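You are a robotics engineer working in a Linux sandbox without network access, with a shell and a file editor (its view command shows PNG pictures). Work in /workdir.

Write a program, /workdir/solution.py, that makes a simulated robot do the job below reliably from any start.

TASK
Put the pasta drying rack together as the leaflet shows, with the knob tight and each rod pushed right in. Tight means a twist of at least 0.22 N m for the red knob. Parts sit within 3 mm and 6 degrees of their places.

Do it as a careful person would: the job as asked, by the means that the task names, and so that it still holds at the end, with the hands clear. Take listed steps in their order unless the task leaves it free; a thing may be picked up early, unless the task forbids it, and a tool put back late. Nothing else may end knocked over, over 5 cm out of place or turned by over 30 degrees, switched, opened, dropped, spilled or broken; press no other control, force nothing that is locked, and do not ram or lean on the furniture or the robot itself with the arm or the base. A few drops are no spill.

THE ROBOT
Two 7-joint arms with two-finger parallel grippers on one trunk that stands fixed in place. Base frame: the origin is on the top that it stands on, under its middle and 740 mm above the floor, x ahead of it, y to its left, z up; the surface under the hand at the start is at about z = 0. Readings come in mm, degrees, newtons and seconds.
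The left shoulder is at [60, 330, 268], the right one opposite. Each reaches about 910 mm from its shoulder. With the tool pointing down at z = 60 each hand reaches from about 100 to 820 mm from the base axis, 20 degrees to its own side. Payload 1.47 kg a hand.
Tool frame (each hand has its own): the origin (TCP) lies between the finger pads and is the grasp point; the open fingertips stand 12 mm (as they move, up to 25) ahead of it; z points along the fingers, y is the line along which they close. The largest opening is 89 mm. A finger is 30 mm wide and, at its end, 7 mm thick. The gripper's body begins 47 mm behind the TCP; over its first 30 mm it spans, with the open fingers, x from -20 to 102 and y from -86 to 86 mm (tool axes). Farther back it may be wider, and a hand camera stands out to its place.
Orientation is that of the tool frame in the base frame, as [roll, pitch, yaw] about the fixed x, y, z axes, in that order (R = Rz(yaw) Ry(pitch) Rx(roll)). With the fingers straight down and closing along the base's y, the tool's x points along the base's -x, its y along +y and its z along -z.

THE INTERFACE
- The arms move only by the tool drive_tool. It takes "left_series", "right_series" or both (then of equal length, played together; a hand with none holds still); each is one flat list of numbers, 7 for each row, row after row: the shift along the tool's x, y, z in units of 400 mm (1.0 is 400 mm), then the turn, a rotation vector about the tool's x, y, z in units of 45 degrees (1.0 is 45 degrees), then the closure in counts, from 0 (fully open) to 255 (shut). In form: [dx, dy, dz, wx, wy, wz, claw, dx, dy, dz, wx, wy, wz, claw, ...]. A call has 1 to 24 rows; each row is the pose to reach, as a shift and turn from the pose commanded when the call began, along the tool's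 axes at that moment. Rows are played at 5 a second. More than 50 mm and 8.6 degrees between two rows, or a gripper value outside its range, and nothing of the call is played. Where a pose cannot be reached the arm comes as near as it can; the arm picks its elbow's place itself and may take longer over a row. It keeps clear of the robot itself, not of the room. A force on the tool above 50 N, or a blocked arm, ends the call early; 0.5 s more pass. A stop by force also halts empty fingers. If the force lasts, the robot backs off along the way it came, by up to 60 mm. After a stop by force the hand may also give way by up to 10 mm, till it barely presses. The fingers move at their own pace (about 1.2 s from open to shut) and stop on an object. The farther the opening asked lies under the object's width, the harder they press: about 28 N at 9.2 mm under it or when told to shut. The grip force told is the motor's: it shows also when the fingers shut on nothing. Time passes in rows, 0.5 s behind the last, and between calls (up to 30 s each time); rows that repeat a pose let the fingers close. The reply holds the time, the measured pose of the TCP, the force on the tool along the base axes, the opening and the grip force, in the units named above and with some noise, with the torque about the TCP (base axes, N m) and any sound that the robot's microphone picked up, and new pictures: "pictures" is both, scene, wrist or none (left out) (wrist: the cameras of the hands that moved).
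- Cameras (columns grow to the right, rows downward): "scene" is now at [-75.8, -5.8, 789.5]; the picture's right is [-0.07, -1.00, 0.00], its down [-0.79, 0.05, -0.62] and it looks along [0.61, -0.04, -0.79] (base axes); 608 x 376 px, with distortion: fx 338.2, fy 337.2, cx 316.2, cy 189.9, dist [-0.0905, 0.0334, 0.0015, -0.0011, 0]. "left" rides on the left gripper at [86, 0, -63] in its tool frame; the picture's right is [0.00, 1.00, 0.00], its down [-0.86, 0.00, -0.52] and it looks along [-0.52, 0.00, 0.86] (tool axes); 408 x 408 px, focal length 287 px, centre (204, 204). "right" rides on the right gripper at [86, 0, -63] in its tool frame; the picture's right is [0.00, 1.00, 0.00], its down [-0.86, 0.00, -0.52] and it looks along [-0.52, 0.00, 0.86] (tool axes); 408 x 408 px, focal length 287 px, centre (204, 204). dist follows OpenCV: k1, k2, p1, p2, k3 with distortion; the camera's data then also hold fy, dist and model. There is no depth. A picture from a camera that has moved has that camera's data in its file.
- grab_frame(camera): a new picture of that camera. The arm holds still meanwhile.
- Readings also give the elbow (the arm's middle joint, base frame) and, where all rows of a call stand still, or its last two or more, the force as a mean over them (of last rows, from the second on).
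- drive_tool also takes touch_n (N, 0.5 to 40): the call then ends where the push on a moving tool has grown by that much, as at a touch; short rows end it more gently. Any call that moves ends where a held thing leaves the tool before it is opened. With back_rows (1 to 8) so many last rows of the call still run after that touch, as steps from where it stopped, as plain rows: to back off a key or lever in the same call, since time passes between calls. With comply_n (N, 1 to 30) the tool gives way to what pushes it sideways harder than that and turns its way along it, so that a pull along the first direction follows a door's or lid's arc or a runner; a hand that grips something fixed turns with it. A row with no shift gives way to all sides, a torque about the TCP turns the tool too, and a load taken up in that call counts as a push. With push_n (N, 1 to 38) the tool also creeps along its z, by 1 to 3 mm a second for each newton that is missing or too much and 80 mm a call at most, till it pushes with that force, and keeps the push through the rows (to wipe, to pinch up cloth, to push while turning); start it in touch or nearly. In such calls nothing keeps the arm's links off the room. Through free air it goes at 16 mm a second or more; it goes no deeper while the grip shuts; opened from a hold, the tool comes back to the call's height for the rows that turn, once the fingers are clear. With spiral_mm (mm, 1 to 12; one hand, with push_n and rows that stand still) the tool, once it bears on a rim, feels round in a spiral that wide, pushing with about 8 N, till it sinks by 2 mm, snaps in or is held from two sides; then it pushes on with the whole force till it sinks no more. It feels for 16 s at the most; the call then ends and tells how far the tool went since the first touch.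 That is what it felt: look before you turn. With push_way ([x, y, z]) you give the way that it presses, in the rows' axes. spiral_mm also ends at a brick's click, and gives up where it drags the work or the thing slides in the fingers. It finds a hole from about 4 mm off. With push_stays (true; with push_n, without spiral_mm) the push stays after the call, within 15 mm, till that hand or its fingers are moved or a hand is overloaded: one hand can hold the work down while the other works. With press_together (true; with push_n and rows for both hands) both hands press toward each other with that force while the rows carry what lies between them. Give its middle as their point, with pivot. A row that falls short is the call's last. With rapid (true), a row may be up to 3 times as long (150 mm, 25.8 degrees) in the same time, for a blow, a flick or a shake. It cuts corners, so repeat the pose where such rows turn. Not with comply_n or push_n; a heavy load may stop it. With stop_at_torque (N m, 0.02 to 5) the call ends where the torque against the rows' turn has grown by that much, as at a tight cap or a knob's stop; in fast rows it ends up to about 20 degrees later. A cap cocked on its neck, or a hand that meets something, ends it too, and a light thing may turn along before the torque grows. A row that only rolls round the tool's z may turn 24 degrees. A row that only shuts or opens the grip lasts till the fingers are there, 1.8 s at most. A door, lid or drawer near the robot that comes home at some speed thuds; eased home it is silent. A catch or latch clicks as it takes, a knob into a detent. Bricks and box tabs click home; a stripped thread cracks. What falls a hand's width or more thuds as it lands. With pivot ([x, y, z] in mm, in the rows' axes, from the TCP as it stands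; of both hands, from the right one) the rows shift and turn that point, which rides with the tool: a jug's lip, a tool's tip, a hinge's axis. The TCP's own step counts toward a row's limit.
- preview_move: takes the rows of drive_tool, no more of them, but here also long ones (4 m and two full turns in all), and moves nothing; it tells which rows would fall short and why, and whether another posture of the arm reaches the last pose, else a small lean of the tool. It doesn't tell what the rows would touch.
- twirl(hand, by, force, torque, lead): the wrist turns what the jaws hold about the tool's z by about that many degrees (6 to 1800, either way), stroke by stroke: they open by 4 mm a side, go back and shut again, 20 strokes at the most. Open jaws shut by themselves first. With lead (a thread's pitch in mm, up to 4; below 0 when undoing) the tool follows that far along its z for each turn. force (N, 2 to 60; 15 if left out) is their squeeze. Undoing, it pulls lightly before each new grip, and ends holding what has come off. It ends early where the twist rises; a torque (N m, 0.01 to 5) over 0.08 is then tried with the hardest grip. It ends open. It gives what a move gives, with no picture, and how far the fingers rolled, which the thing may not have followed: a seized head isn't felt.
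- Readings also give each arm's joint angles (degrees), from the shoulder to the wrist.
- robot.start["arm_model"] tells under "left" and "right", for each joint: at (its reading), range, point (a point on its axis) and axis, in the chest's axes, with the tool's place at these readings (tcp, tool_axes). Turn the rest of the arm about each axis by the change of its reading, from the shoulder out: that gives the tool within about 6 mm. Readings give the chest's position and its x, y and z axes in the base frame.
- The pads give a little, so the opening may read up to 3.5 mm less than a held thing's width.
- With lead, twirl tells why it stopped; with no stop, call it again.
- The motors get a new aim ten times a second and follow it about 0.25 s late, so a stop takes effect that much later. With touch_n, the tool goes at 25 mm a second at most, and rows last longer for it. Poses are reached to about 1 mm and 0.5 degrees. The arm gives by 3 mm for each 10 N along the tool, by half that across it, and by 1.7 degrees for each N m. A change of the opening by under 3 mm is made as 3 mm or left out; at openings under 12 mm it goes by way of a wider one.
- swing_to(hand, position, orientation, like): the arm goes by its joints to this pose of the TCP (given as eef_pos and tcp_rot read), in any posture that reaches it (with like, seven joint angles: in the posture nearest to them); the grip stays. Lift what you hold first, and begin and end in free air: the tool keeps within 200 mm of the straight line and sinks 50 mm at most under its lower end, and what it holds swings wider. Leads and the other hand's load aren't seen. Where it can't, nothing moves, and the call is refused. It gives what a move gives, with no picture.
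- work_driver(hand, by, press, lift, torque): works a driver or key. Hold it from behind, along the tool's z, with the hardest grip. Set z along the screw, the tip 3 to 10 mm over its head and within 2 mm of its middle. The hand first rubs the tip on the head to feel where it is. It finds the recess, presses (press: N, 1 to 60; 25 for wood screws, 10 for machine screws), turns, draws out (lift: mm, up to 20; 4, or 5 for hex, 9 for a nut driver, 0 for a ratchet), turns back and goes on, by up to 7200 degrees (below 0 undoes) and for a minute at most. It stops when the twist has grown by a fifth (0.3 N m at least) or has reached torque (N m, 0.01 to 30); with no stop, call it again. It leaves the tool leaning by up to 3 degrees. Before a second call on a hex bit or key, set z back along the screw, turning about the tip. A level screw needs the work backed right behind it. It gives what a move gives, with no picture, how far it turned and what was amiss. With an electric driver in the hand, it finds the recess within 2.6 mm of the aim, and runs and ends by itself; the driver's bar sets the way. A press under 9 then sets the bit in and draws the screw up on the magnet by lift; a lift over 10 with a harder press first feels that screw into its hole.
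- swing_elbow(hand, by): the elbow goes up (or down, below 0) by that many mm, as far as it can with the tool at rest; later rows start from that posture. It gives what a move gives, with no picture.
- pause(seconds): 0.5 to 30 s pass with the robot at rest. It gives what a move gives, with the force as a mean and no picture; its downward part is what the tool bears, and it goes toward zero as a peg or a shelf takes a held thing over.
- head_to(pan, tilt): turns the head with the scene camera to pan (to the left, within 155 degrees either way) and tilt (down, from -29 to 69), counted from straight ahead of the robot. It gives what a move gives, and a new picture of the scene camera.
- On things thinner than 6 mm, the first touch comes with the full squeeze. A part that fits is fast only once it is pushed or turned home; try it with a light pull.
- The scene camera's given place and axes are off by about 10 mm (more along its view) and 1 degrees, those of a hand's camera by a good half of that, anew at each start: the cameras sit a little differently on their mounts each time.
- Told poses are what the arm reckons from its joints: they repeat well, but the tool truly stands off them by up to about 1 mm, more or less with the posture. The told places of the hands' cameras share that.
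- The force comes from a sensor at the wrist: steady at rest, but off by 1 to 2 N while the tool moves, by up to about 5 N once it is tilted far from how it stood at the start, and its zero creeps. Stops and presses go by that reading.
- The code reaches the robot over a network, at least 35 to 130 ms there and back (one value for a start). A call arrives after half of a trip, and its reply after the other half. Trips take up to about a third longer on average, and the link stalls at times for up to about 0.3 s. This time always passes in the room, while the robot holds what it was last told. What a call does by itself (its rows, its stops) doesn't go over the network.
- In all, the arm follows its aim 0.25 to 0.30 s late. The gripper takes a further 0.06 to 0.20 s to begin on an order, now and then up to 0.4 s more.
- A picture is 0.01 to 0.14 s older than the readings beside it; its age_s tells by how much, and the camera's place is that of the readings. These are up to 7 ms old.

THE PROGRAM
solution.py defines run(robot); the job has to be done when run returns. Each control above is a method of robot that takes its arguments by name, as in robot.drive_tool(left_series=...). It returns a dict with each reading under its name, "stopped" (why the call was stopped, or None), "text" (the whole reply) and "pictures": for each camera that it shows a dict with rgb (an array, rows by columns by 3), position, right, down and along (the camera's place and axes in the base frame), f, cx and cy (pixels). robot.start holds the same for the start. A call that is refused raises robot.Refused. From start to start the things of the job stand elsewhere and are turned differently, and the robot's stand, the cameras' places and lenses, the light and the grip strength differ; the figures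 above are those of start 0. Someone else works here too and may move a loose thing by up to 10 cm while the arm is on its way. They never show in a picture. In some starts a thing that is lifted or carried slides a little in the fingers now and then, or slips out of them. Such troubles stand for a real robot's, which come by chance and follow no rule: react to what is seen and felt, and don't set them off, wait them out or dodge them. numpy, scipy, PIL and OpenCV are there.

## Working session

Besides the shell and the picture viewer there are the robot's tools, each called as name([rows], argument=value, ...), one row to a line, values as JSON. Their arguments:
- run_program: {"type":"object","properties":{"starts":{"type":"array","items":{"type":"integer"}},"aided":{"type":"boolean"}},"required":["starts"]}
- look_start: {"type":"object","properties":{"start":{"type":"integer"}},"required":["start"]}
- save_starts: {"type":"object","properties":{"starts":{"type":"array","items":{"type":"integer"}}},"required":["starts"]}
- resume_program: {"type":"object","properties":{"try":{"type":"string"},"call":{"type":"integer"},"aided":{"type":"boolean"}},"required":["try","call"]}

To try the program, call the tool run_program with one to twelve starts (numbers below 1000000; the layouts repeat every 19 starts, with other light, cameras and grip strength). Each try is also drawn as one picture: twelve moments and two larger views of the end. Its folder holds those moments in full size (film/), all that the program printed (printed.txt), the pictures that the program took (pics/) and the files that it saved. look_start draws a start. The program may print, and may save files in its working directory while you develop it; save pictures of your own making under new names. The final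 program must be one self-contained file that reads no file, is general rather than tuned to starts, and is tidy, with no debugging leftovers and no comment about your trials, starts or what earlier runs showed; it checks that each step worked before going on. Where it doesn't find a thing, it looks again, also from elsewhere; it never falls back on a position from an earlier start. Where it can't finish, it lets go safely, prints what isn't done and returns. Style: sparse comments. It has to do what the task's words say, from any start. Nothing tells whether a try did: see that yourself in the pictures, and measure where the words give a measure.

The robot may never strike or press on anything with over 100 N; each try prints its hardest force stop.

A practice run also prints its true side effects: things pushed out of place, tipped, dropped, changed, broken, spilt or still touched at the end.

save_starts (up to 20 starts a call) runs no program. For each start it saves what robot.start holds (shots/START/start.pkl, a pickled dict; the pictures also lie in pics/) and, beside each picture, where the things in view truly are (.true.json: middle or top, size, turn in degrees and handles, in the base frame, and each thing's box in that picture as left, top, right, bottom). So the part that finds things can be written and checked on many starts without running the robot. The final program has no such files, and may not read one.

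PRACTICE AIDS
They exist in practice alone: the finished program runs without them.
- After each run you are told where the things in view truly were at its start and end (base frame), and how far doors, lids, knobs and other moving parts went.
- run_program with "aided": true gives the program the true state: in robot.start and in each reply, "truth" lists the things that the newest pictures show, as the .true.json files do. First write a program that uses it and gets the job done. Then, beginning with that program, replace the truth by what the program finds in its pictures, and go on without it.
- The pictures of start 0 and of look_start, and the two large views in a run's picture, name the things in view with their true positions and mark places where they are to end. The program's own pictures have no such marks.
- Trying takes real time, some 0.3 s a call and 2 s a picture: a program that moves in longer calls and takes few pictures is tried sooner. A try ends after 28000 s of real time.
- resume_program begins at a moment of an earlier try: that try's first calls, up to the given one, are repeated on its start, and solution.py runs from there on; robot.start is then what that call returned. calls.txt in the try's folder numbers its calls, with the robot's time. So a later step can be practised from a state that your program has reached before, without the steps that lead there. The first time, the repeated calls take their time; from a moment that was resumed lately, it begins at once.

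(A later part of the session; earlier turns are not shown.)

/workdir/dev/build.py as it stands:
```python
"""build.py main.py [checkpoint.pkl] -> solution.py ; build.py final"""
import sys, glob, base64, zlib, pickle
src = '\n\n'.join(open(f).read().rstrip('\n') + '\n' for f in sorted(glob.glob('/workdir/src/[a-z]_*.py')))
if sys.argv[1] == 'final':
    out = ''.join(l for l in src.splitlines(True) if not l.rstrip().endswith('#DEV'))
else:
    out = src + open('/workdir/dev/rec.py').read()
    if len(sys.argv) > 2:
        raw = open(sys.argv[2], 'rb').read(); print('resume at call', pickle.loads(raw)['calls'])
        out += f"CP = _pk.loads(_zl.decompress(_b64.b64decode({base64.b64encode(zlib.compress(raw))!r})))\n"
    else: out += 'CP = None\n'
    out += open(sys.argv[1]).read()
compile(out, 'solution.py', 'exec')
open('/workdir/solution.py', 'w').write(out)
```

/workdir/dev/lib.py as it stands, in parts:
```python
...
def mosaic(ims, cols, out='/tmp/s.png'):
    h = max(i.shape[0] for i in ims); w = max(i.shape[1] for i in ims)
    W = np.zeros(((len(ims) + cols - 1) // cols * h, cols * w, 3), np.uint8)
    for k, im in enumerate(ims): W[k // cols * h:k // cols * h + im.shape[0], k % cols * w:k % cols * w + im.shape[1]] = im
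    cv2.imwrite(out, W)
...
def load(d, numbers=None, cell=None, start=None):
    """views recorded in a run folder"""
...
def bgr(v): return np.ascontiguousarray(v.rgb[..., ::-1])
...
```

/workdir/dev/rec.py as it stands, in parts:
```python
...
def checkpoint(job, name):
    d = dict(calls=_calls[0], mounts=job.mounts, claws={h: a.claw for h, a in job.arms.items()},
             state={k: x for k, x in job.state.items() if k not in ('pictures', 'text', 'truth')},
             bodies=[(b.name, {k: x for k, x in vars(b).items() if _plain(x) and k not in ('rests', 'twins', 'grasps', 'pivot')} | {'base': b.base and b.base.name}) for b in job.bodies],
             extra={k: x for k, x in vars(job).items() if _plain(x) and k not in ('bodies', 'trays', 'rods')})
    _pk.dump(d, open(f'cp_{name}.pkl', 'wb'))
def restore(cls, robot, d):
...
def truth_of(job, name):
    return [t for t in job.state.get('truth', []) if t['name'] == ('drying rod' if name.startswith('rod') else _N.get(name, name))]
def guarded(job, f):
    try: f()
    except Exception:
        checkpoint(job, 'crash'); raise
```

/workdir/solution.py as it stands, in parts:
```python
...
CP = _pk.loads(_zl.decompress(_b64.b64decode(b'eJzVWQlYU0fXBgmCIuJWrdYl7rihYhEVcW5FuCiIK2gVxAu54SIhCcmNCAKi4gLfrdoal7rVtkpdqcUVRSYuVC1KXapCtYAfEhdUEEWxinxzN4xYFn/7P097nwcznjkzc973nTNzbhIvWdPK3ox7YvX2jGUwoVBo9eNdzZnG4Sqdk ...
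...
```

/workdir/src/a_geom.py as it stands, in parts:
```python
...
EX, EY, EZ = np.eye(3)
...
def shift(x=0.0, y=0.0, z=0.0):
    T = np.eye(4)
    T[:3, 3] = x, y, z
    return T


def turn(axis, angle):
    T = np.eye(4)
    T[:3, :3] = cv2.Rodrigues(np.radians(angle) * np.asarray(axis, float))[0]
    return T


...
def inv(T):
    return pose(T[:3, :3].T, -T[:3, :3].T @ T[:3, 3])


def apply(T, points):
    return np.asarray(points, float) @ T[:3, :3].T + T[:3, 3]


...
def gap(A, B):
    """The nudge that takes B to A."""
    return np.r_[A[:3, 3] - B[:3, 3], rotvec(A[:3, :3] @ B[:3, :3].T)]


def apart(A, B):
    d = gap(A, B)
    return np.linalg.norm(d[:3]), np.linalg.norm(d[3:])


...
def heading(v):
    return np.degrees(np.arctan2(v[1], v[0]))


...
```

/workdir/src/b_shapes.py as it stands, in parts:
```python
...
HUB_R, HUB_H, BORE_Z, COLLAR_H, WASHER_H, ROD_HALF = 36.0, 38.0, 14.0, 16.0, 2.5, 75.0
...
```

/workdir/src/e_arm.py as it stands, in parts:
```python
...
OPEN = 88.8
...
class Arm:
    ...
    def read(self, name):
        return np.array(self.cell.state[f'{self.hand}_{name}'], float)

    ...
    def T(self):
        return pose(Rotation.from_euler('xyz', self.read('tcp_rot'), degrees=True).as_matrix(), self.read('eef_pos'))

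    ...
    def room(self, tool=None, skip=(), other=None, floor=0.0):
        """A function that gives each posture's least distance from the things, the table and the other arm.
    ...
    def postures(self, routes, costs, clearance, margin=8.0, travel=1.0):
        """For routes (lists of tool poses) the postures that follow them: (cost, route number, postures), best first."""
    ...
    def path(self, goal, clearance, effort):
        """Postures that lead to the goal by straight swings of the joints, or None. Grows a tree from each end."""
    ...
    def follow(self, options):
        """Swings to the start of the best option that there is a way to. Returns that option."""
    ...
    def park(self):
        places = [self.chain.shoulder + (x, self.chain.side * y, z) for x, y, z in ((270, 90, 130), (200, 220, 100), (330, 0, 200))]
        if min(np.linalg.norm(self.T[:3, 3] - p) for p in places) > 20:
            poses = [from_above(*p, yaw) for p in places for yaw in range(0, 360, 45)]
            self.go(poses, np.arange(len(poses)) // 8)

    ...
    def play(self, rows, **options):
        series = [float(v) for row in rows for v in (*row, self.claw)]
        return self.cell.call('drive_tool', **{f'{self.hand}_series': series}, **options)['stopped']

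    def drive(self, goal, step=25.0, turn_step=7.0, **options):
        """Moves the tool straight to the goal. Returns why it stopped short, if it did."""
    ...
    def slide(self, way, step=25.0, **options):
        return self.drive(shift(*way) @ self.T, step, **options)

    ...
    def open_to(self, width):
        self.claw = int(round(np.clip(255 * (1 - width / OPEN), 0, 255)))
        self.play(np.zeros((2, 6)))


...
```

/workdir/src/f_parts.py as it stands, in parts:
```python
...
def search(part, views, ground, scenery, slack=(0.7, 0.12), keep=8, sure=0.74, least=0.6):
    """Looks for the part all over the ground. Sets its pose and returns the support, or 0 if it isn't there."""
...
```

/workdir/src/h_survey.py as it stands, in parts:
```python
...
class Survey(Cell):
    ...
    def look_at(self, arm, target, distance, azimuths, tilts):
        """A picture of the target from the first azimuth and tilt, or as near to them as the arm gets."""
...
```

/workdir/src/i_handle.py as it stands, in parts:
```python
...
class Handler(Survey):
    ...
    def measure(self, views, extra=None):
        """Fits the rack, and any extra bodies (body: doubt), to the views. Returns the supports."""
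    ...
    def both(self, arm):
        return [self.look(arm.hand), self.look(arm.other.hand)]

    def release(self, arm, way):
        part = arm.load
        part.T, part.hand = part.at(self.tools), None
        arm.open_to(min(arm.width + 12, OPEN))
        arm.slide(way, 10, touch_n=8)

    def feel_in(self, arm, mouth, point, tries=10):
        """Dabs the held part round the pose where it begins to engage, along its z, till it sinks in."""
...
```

```bash
cd /workdir && cat > dev/m2.py <<'EOF'
def run(robot):
    job = restore(Handler, robot, CP)
    P = job.parts
    post, knob, hub = P['post'], P['knob'], P['pale hub']
    def main():
        aide, arm = job.arms['right'], job.arms['left']
        rod = arm.load
        bores = [turn(EZ, 90 * k) for k in range(4)]
        bore = max(bores, key=lambda b: (hub.T @ b)[1, 0] - 0.2 * (hub.T @ b)[0, 0])
        mouth = bore @ shift(HUB_R + ROD_HALF, 0, BORE_Z) @ turn(EY, 90)
        out = (hub.T @ bore)[:3, 0]
        k = int(np.argmin([apart(hub.T @ mouth @ t, rod.at(job.tools))[1] for t in rod.twins]))
        at = lambda d: hub.T @ mouth @ shift(z=d) @ rod.twins[k]
        tip = (0, 0, -75 * np.sign(rod.twins[k][2, 2]))
        print(job.feel_in(arm, at(0), tip))
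        arm.slide(-30 * out, 1.5, touch_n=2)
        print('depth', -(rod.at(job.tools) - at(0))[:3, 3] @ out)
        rod.base, rod.seat, rod.play = hub, mouth @ shift(z=-22) @ rod.twins[k], (0.3, 0.3, 4, 1.5, 1.5, 1)
        job.release(arm, -50 * arm.T[:3, 2])
        aide.open_to(56); aide.slide(70 * EZ)
        def depth():
            job.measure(job.both(aide)); print('seen depth', HUB_R + ROD_HALF - np.linalg.norm((inv(hub.T) @ rod.T)[:2, 3]))
        depth()
        checkpoint(job, 'loose')
        def poke(a, r, sign):
            a.open_to(0)
            tools = [hub.T @ bore @ shift(sign * r, 0, BORE_Z) @ turn(EZ, 90 + 90 * sign) @ turn(EY, 90 + p) @ turn(EZ, roll) @ shift(z=-24.6) for p in (0, 10) for roll in (180, 150, 210, 90, -90)]
            _, j, _ = a.follow(a.postures([[T @ shift(z=-50), T @ shift(z=-10)] for T in tools], np.arange(10) / 3, a.room(), 2))
            print('poke', j, a.drive(tools[j] @ shift(z=5), 2, touch_n=1.5), gap(a.T, tools[j]))
        poke(aide, 36, -1); poke(arm, 164, 1)
        checkpoint(job, 'poked')
        a0, b0 = arm.T[:3, 3], aide.T[:3, 3]
        for n in range(24):
            st = arm.play([[*(arm.T[:3, :3].T @ (-1.5 * out) / 400), 0, 0, 0]] * 3)
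            print(f'{(a0 - arm.T[:3, 3]) @ out:.1f} {(b0 - aide.T[:3, 3]) @ out:.1f} F{arm.force @ out:.1f} {aide.force @ out:.1f}', job.state.get('sound', ''), end=' | ')
            if st or arm.force @ out > 42: break
        arm.slide(30 * out); aide.slide(-30 * out)
        job.look_at(aide, apply(hub.T @ bore, (80, 0, 14)), 220, [heading(out) + a for a in (0, 30, -30, 60, -60)], (20, 30))
        depth()
        checkpoint(job, 'pushed')
    guarded(job, main)
EOF
python3 dev/build.py dev/m2.py runs/024_start2/cp_mouth.pkl
```

```text
resume at call 350
```

resume_program(try="runs/024_start2", call=350, aided=true)

```text
start 2: the program ran to its end; ended at 793 s after 57 calls; force stops 0; side effects: pr rod4 is still touched; picture: runs/025_start2/film.png
truly, at the start (base frame, mm): notched foot middle [548.0, 68.0, 12.0], turned -8.0 degrees; arched foot middle [388.0, -280.0, 22.0], turned 90.0 degrees; rack post middle [464.0, -261.0, 35.0], turned -180.0 degrees; pale hub middle [553.0, -385.0, 29.0], turned 90.0 degrees; drying rod middle [654.0, 342.0, 27.0], turned 7.0 degrees; drying rod middle [616.0, 338.0, 27.0], turned 7.0 degrees; drying rod middle [578.0, 333.0, 27.0], turned 7.0 degrees; drying rod middle [541.0, 329.0, 27.0], turned 7.0 degrees; red collar middle [656.0, -388.0, 18.0], turned 136.0 degrees; dark hub middle [553.0, -275.0, 29.0], turned 90.0 degrees; drying rod middle [503.0, 324.0, 27.0], turned 7.0 degrees; drying rod middle [465.0, 320.0, 27.0], turned 7.0 degrees; drying rod middle [427.0, 315.0, 27.0], turned 7.0 degrees; drying rod middle [390.0, 311.0, 27.0], turned 7.0 degrees; brass washer middle [638.0, -320.0, 19.0], turned 90.0 degrees; red knob middle [663.0, -199.0, 26.0], turned -129.0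 degrees
truly, at the end (base frame, mm): notched foot middle [497.0, 38.0, 12.0], turned -45.0 degrees; arched foot middle [497.0, 39.0, 12.0], turned -135.0 degrees; rack post middle [495.0, 41.0, 135.0], turned -45.0 degrees; pale hub middle [495.0, 41.0, 180.0], turned 136.0 degrees; drying rod middle [653.0, 342.0, 27.0], turned 7.0 degrees; drying rod middle [616.0, 338.0, 27.0], turned 7.0 degrees; drying rod middle [578.0, 333.0, 27.0], turned 7.0 degrees; drying rod middle [431.0, 104.0, 169.0], turned -119.0 degrees; red collar middle [494.0, 42.0, 207.0], turned -135.0 degrees; dark hub middle [494.0, 42.0, 234.0], turned 135.0 degrees; drying rod middle [502.0, 324.0, 27.0], turned 7.0 degrees; drying rod middle [465.0, 320.0, 27.0], turned 7.0 degrees; drying rod middle [427.0, 315.0, 27.0], turned 7.0 degrees; drying rod middle [389.0, 311.0, 27.0], turned 7.0 degrees; brass washer middle [493.0, 43.0, 254.0], turned 135.0 degrees; red knob middle [493.0, 43.0, 272.0], turned 165.0 degrees
True
depth 21.60034420963374
 v0 notc 0.82 arch 0.84 post 0.77 pale 0.65 dark 0.76 coll 0.50 wash 0.31 knob 0.59 rod  0.57 [ 0.22 -1.47  0.5   0.51 -0.17 -1.92] [ 1.43 -1.91 -0.58 -2.51 -2.32  0.21]
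seen depth 23.12061484828729
poke 0 None [-2.84  3.98  1.02  0.1   0.16 -0.05]
poke 9 stopped in row 5 (left hand): the force on the tool changed by as much as was asked; the commanded pose now lies on the row's line, as far along as the tool got [ 1.88 -3.37 -0.32  0.02 -0.02 -0.05]
1.2 1.1 F5.4 -2.9  | 1.8 1.5 F6.3 -3.3  | 2.9 2.3 F8.3 -4.6  | 3.7 3.0 F10.3 -5.2  | 5.1 4.4 F11.7 -6.9  | 6.1 5.6 F13.2 -8.3  | 7.4 6.8 F14.6 -9.7  | 8.9 8.0 F15.8 -11.0  | 9.6 9.0 F17.2 -12.0  | 11.0 10.0 F18.5 -13.8  | 12.2 11.2 F19.1 -15.1  | 12.8 11.7 F21.1 -15.8  | 14.4 13.2 F23.2 -17.7  | 15.6 14.3 F23.6 -19.2  | 16.5 15.1 F25.5 -20.4  | 17.7 16.3 F26.7 -21.7  | 19.1 17.7 F28.6 -23.5  | 19.9 18.4 F29.6 -24.3  | 21.3 19.8 F30.9 -26.0  | 22.4 20.6 F31.1 -27.4  | 23.7 21.8 F31.9 -28.5  | 25.0 23.2 F33.7 -30.0  | 26.2 24.0 F35.1 -31.0  | 27.2 25.4 F36.7 -32.4  |  v3 notc 0.56 arch 0.41 post 0.57 pale 0.52 dark 0.49 coll 0.66 wash 0.78 knob 0.40 rod  0.46 [ 0.52 -0.83 -0.93 -0.4  -0.13  2.11] [-2.82 -0.34  0.4   0.19  0.49  1.21]
seen depth 19.97764452962585
```

```bash
cd /workdir && cat > /tmp/a.py <<'EOF'
import sys; sys.path.insert(0,'/workdir/dev')
from lib import *
c,vs=load('/workdir/runs/024_start2',[4,5,8,9,10,11]); c,ws=load('/workdir/runs/025_start2')
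mosaic([cv2.resize(bgr(v),None,fx=1.2,fy=1.2,interpolation=cv2.INTER_CUBIC) for v in [vs[0],vs[2],vs[3],vs[4],ws[0],ws[1],ws[2],ws[4]]],4)
EOF
OMP_NUM_THREADS=1 python3 /tmp/a.py; python3 - <<'EOF'
import re
t=open('/workdir/runs/024_start2/log.txt').read()
for b in re.split(r'\n(?=\d+ (?:drive_tool|swing_to|grab_frame))',t)[-16:-2:2]:
    print([re.search(k+r': (\[.*?\]|[\d.]+)',b).group(1) for k in ('right_eef_pos','right_tcp_rot','right_contact_force','right_ft_torque','right_width')])
EOF
```

```text
['[491.0, 45.0, 290.9]', '[179.9, 0.2, 45.0]', '[0.1, -0.1, 1.1]', '[0.0, 0.03, 0.0]', '33.6']
['[491.4, 44.5, 291.0]', '[-180.0, 0.2, 45.0]', '[1.3, -1.1, 1.3]', '[0.03, 0.08, 0.0]', '33.6']
['[492.4, 43.6, 290.9]', '[179.8, 0.2, 44.9]', '[2.8, -2.4, 1.2]', '[0.02, 0.03, 0.0]', '33.6']
['[493.8, 41.8, 291.3]', '[179.4, 0.1, 45.0]', '[4.4, -3.9, 0.8]', '[-0.18, -0.2, -0.01]', '33.6']
['[494.8, 41.3, 291.1]', '[179.3, 0.1, 44.9]', '[5.3, -5.0, 1.0]', '[-0.18, -0.24, -0.01]', '33.6']
['[495.3, 40.3, 291.5]', '[179.1, 0.1, 44.8]', '[5.9, -6.0, 1.3]', '[-0.24, -0.31, -0.02]', '33.6']
['[495.7, 39.7, 291.8]', '[179.0, 0.1, 44.7]', '[6.3, -6.5, 1.6]', '[-0.3, -0.35, -0.02]', '33.6']
```

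View /tmp/s.png

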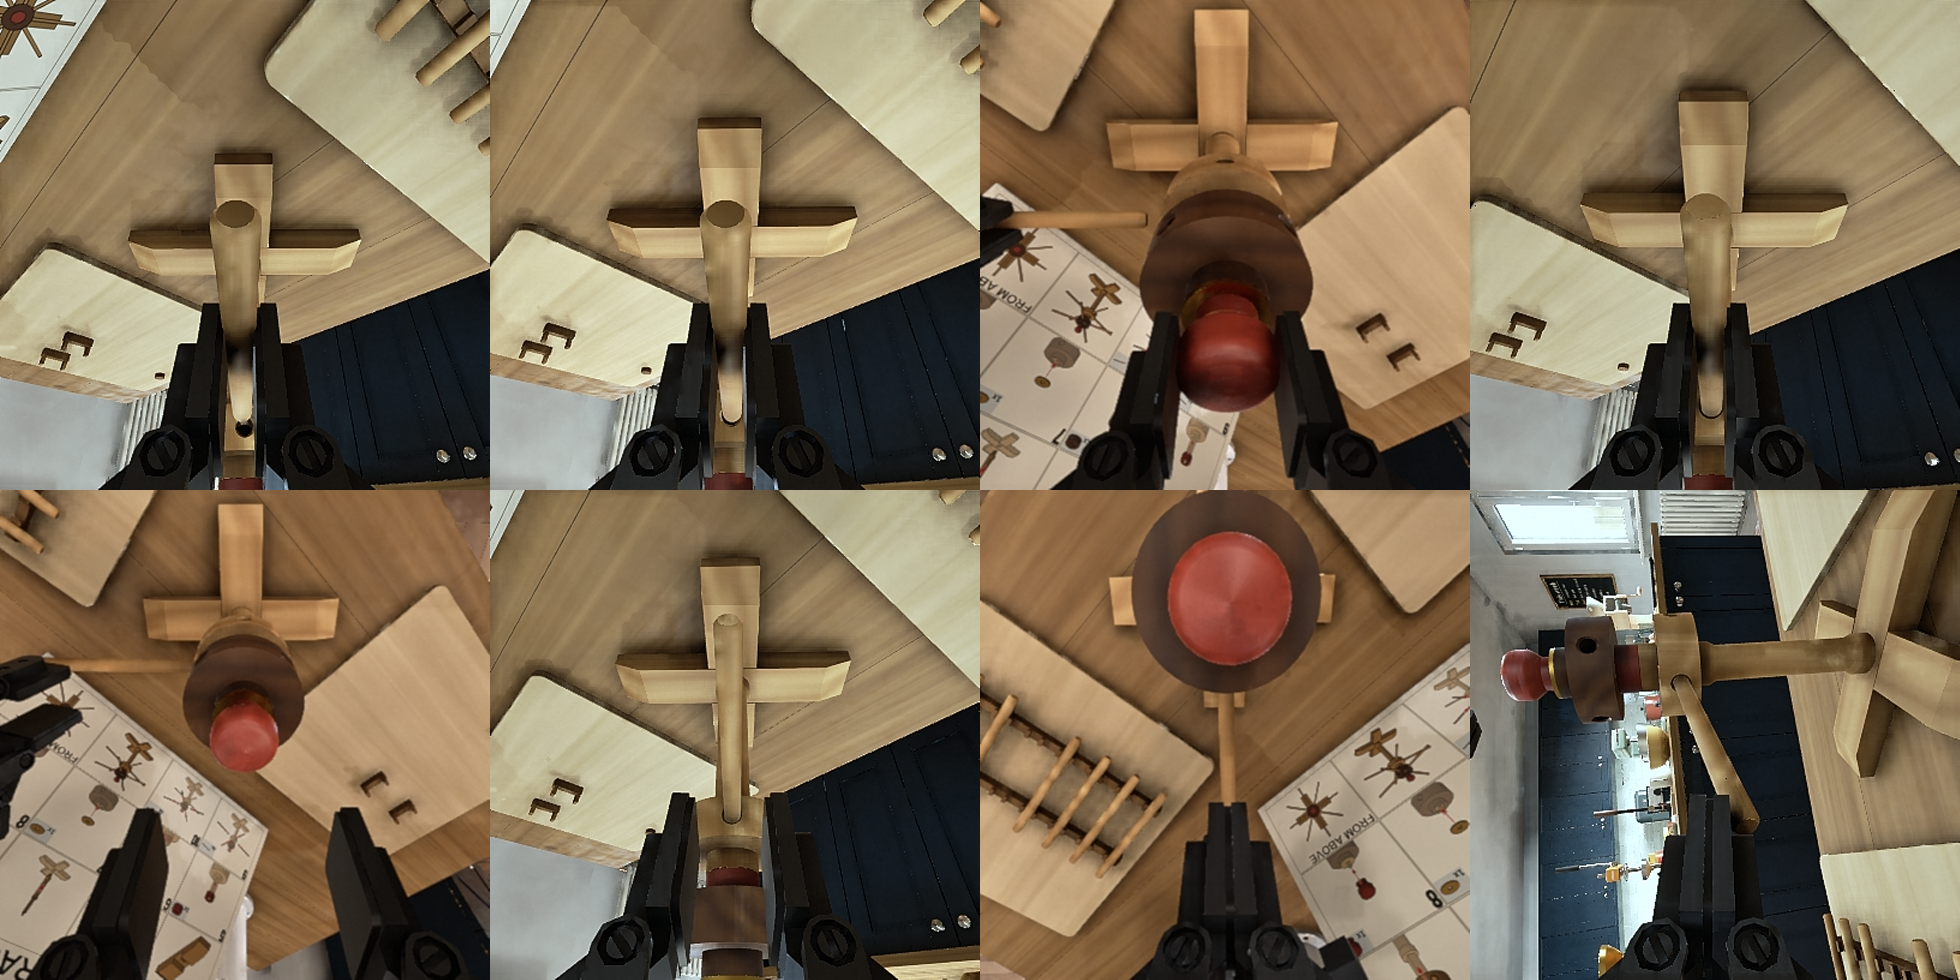

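```bash
cd /workdir && cat > dev/m2.py <<'EOF'
def run(robot):
    job = restore(Handler, robot, CP)
    P = job.parts
    post, knob, hub = P['post'], P['knob'], P['pale hub']
    def main():
        aide, arm = job.arms['right'], job.arms['left']
        rod = job.rods[3]
        bores = [turn(EZ, 90 * k) for k in range(4)]
        bore = max(bores, key=lambda b: (hub.T @ b)[1, 0] - 0.2 * (hub.T @ b)[0, 0])
        out = (hub.T @ bore)[:3, 0]; h = heading(out)
        arm.open_to(OPEN); aide.open_to(OPEN); arm.park()
        job.look_at(aide, apply(hub.T @ bore, (80, 0, 14)), 210, [h - 90, h - 100, h - 80], (80, 70, 60)); print(truth_of(job, 'rod')[:3])
        for a, t in ((0, 90), (8, 90), (0, 80)):
            job.look_at(aide, apply(hub.T @ bore, (0, 36, 14)), 125, [h - 90 + a], (t,))
        aide.park()
        for y in (-150, 0, 150):
            job.look_at(arm if y >= 0 else aide, apply(job.leaflet.T, (-35, y, 57)), 150, [job.ahead + 180], (55, 45))
    guarded(job, main)
EOF
python3 dev/build.py dev/m2.py runs/025_start2/cp_loose.pkl
```

```text
resume at call 363
```

```bash
cd /workdir && wc -l src/*.py dev/*.py && cat dev/m2.py
```

```text
    88 src/a_geom.py
   269 src/b_shapes.py
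   361 src/c_vision.py
    85 src/d_chain.py
   313 src/e_arm.py
    95 src/f_parts.py
    58 src/g_grasp.py
   168 src/h_survey.py
   174 src/i_handle.py
    42 dev/armfit.py
    51 dev/base.py
    14 dev/build.py
   125 dev/eng.py
    63 dev/lib.py
     6 dev/m1.py
    18 dev/m2.py
    14 dev/m3.py
    80 dev/measure.py
    25 dev/ov.py
    49 dev/rec.py
    12 dev/sheet.py
    33 dev/t1.py
    27 dev/t2.py
    21 dev/t_cal.py
    28 dev/t_col.py
    21 dev/t_find.py
    14 dev/t_leaf.py
    13 dev/t_row.py
    14 dev/t_tray.py
  2281 total
def run(robot):
    job = restore(Handler, robot, CP)
    P = job.parts
    post, knob, hub = P['post'], P['knob'], P['pale hub']
    def main():
        aide, arm = job.arms['right'], job.arms['left']
        rod = job.rods[3]
        bores = [turn(EZ, 90 * k) for k in range(4)]
        bore = max(bores, key=lambda b: (hub.T @ b)[1, 0] - 0.2 * (hub.T @ b)[0, 0])
        out = (hub.T @ bore)[:3, 0]; h = heading(out)
        arm.open_to(OPEN); aide.open_to(OPEN); arm.park()
        job.look_at(aide, apply(hub.T @ bore, (80, 0, 14)), 210, [h - 90, h - 100, h - 80], (80, 70, 60)); print(truth_of(job, 'rod')[:3])
        for a, t in ((0, 90), (8, 90), (0, 80)):
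            job.look_at(aide, apply(hub.T @ bore, (0, 36, 14)), 125, [h - 90 + a], (t,))
        aide.park()
        for y in (-150, 0, 150):
            job.look_at(arm if y >= 0 else aide, apply(job.leaflet.T, (-35, y, 57)), 150, [job.ahead + 180], (55, 45))
    guarded(job, main)
```

resume_program(try="runs/025_start2", call=363, aided=true)

```text
start 2: the program ran to its end; ended at 756 s after 23 calls; force stops 0; side effects: none; picture: runs/026_start2/film.png
truly, at the start (base frame, mm): notched foot middle [548.0, 68.0, 12.0], turned -8.0 degrees; arched foot middle [388.0, -280.0, 22.0], turned 90.0 degrees; rack post middle [464.0, -261.0, 35.0], turned -180.0 degrees; pale hub middle [553.0, -385.0, 29.0], turned 90.0 degrees; drying rod middle [654.0, 342.0, 27.0], turned 7.0 degrees; drying rod middle [616.0, 338.0, 27.0], turned 7.0 degrees; drying rod middle [578.0, 333.0, 27.0], turned 7.0 degrees; drying rod middle [541.0, 329.0, 27.0], turned 7.0 degrees; red collar middle [656.0, -388.0, 18.0], turned 136.0 degrees; dark hub middle [553.0, -275.0, 29.0], turned 90.0 degrees; drying rod middle [503.0, 324.0, 27.0], turned 7.0 degrees; drying rod middle [465.0, 320.0, 27.0], turned 7.0 degrees; drying rod middle [427.0, 315.0, 27.0], turned 7.0 degrees; drying rod middle [390.0, 311.0, 27.0], turned 7.0 degrees; brass washer middle [638.0, -320.0, 19.0], turned 90.0 degrees; red knob middle [663.0, -199.0, 26.0], turned -129.0 degrees
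truly, at the end (base frame, mm): notched foot middle [491.0, 45.0, 12.0], turned -45.0 degrees; arched foot middle [491.0, 45.0, 12.0], turned -135.0 degrees; rack post middle [491.0, 45.0, 135.0], turned -46.0 degrees; drying rod middle [578.0, 333.0, 27.0], turned 7.0 degrees; drying rod middle [428.0, 109.0, 172.0], turned -127.0 degrees; drying rod middle [502.0, 324.0, 27.0], turned 7.0 degrees; drying rod middle [465.0, 320.0, 27.0], turned 7.0 degrees; drying rod middle [427.0, 315.0, 27.0], turned 7.0 degrees; drying rod middle [389.0, 311.0, 27.0], turned 7.0 degrees; red knob middle [491.0, 45.0, 271.0], turned 164.0 degrees; pasta rack leaflet middle [187.0, -22.0, 133.0], turned 88.0 degrees; hub board middle [513.0, -260.0, 18.0], turned 90.0 degrees
[{'name': 'drying rod', 'centre': [653.0, 342.0, 27.0], 'size': [10.0, 10.0, 150.0], 'yaw': 7.0, 'tilt': 90, 'foot_top_z': [21.0, 33.0]}, {'name': 'drying rod', 'centre': [616.0, 338.0, 27.0], 'size': [10.0, 10.0, 150.0], 'yaw': 7.0, 'tilt': 90, 'foot_top_z': [21.0, 33.0]}, {'name': 'drying rod', 'centre': [578.0, 333.0, 27.0], 'size': [10.0, 10.0, 150.0], 'yaw': 7.0, 'tilt': 90, 'foot_top_z': [21.0, 33.0]}]
```

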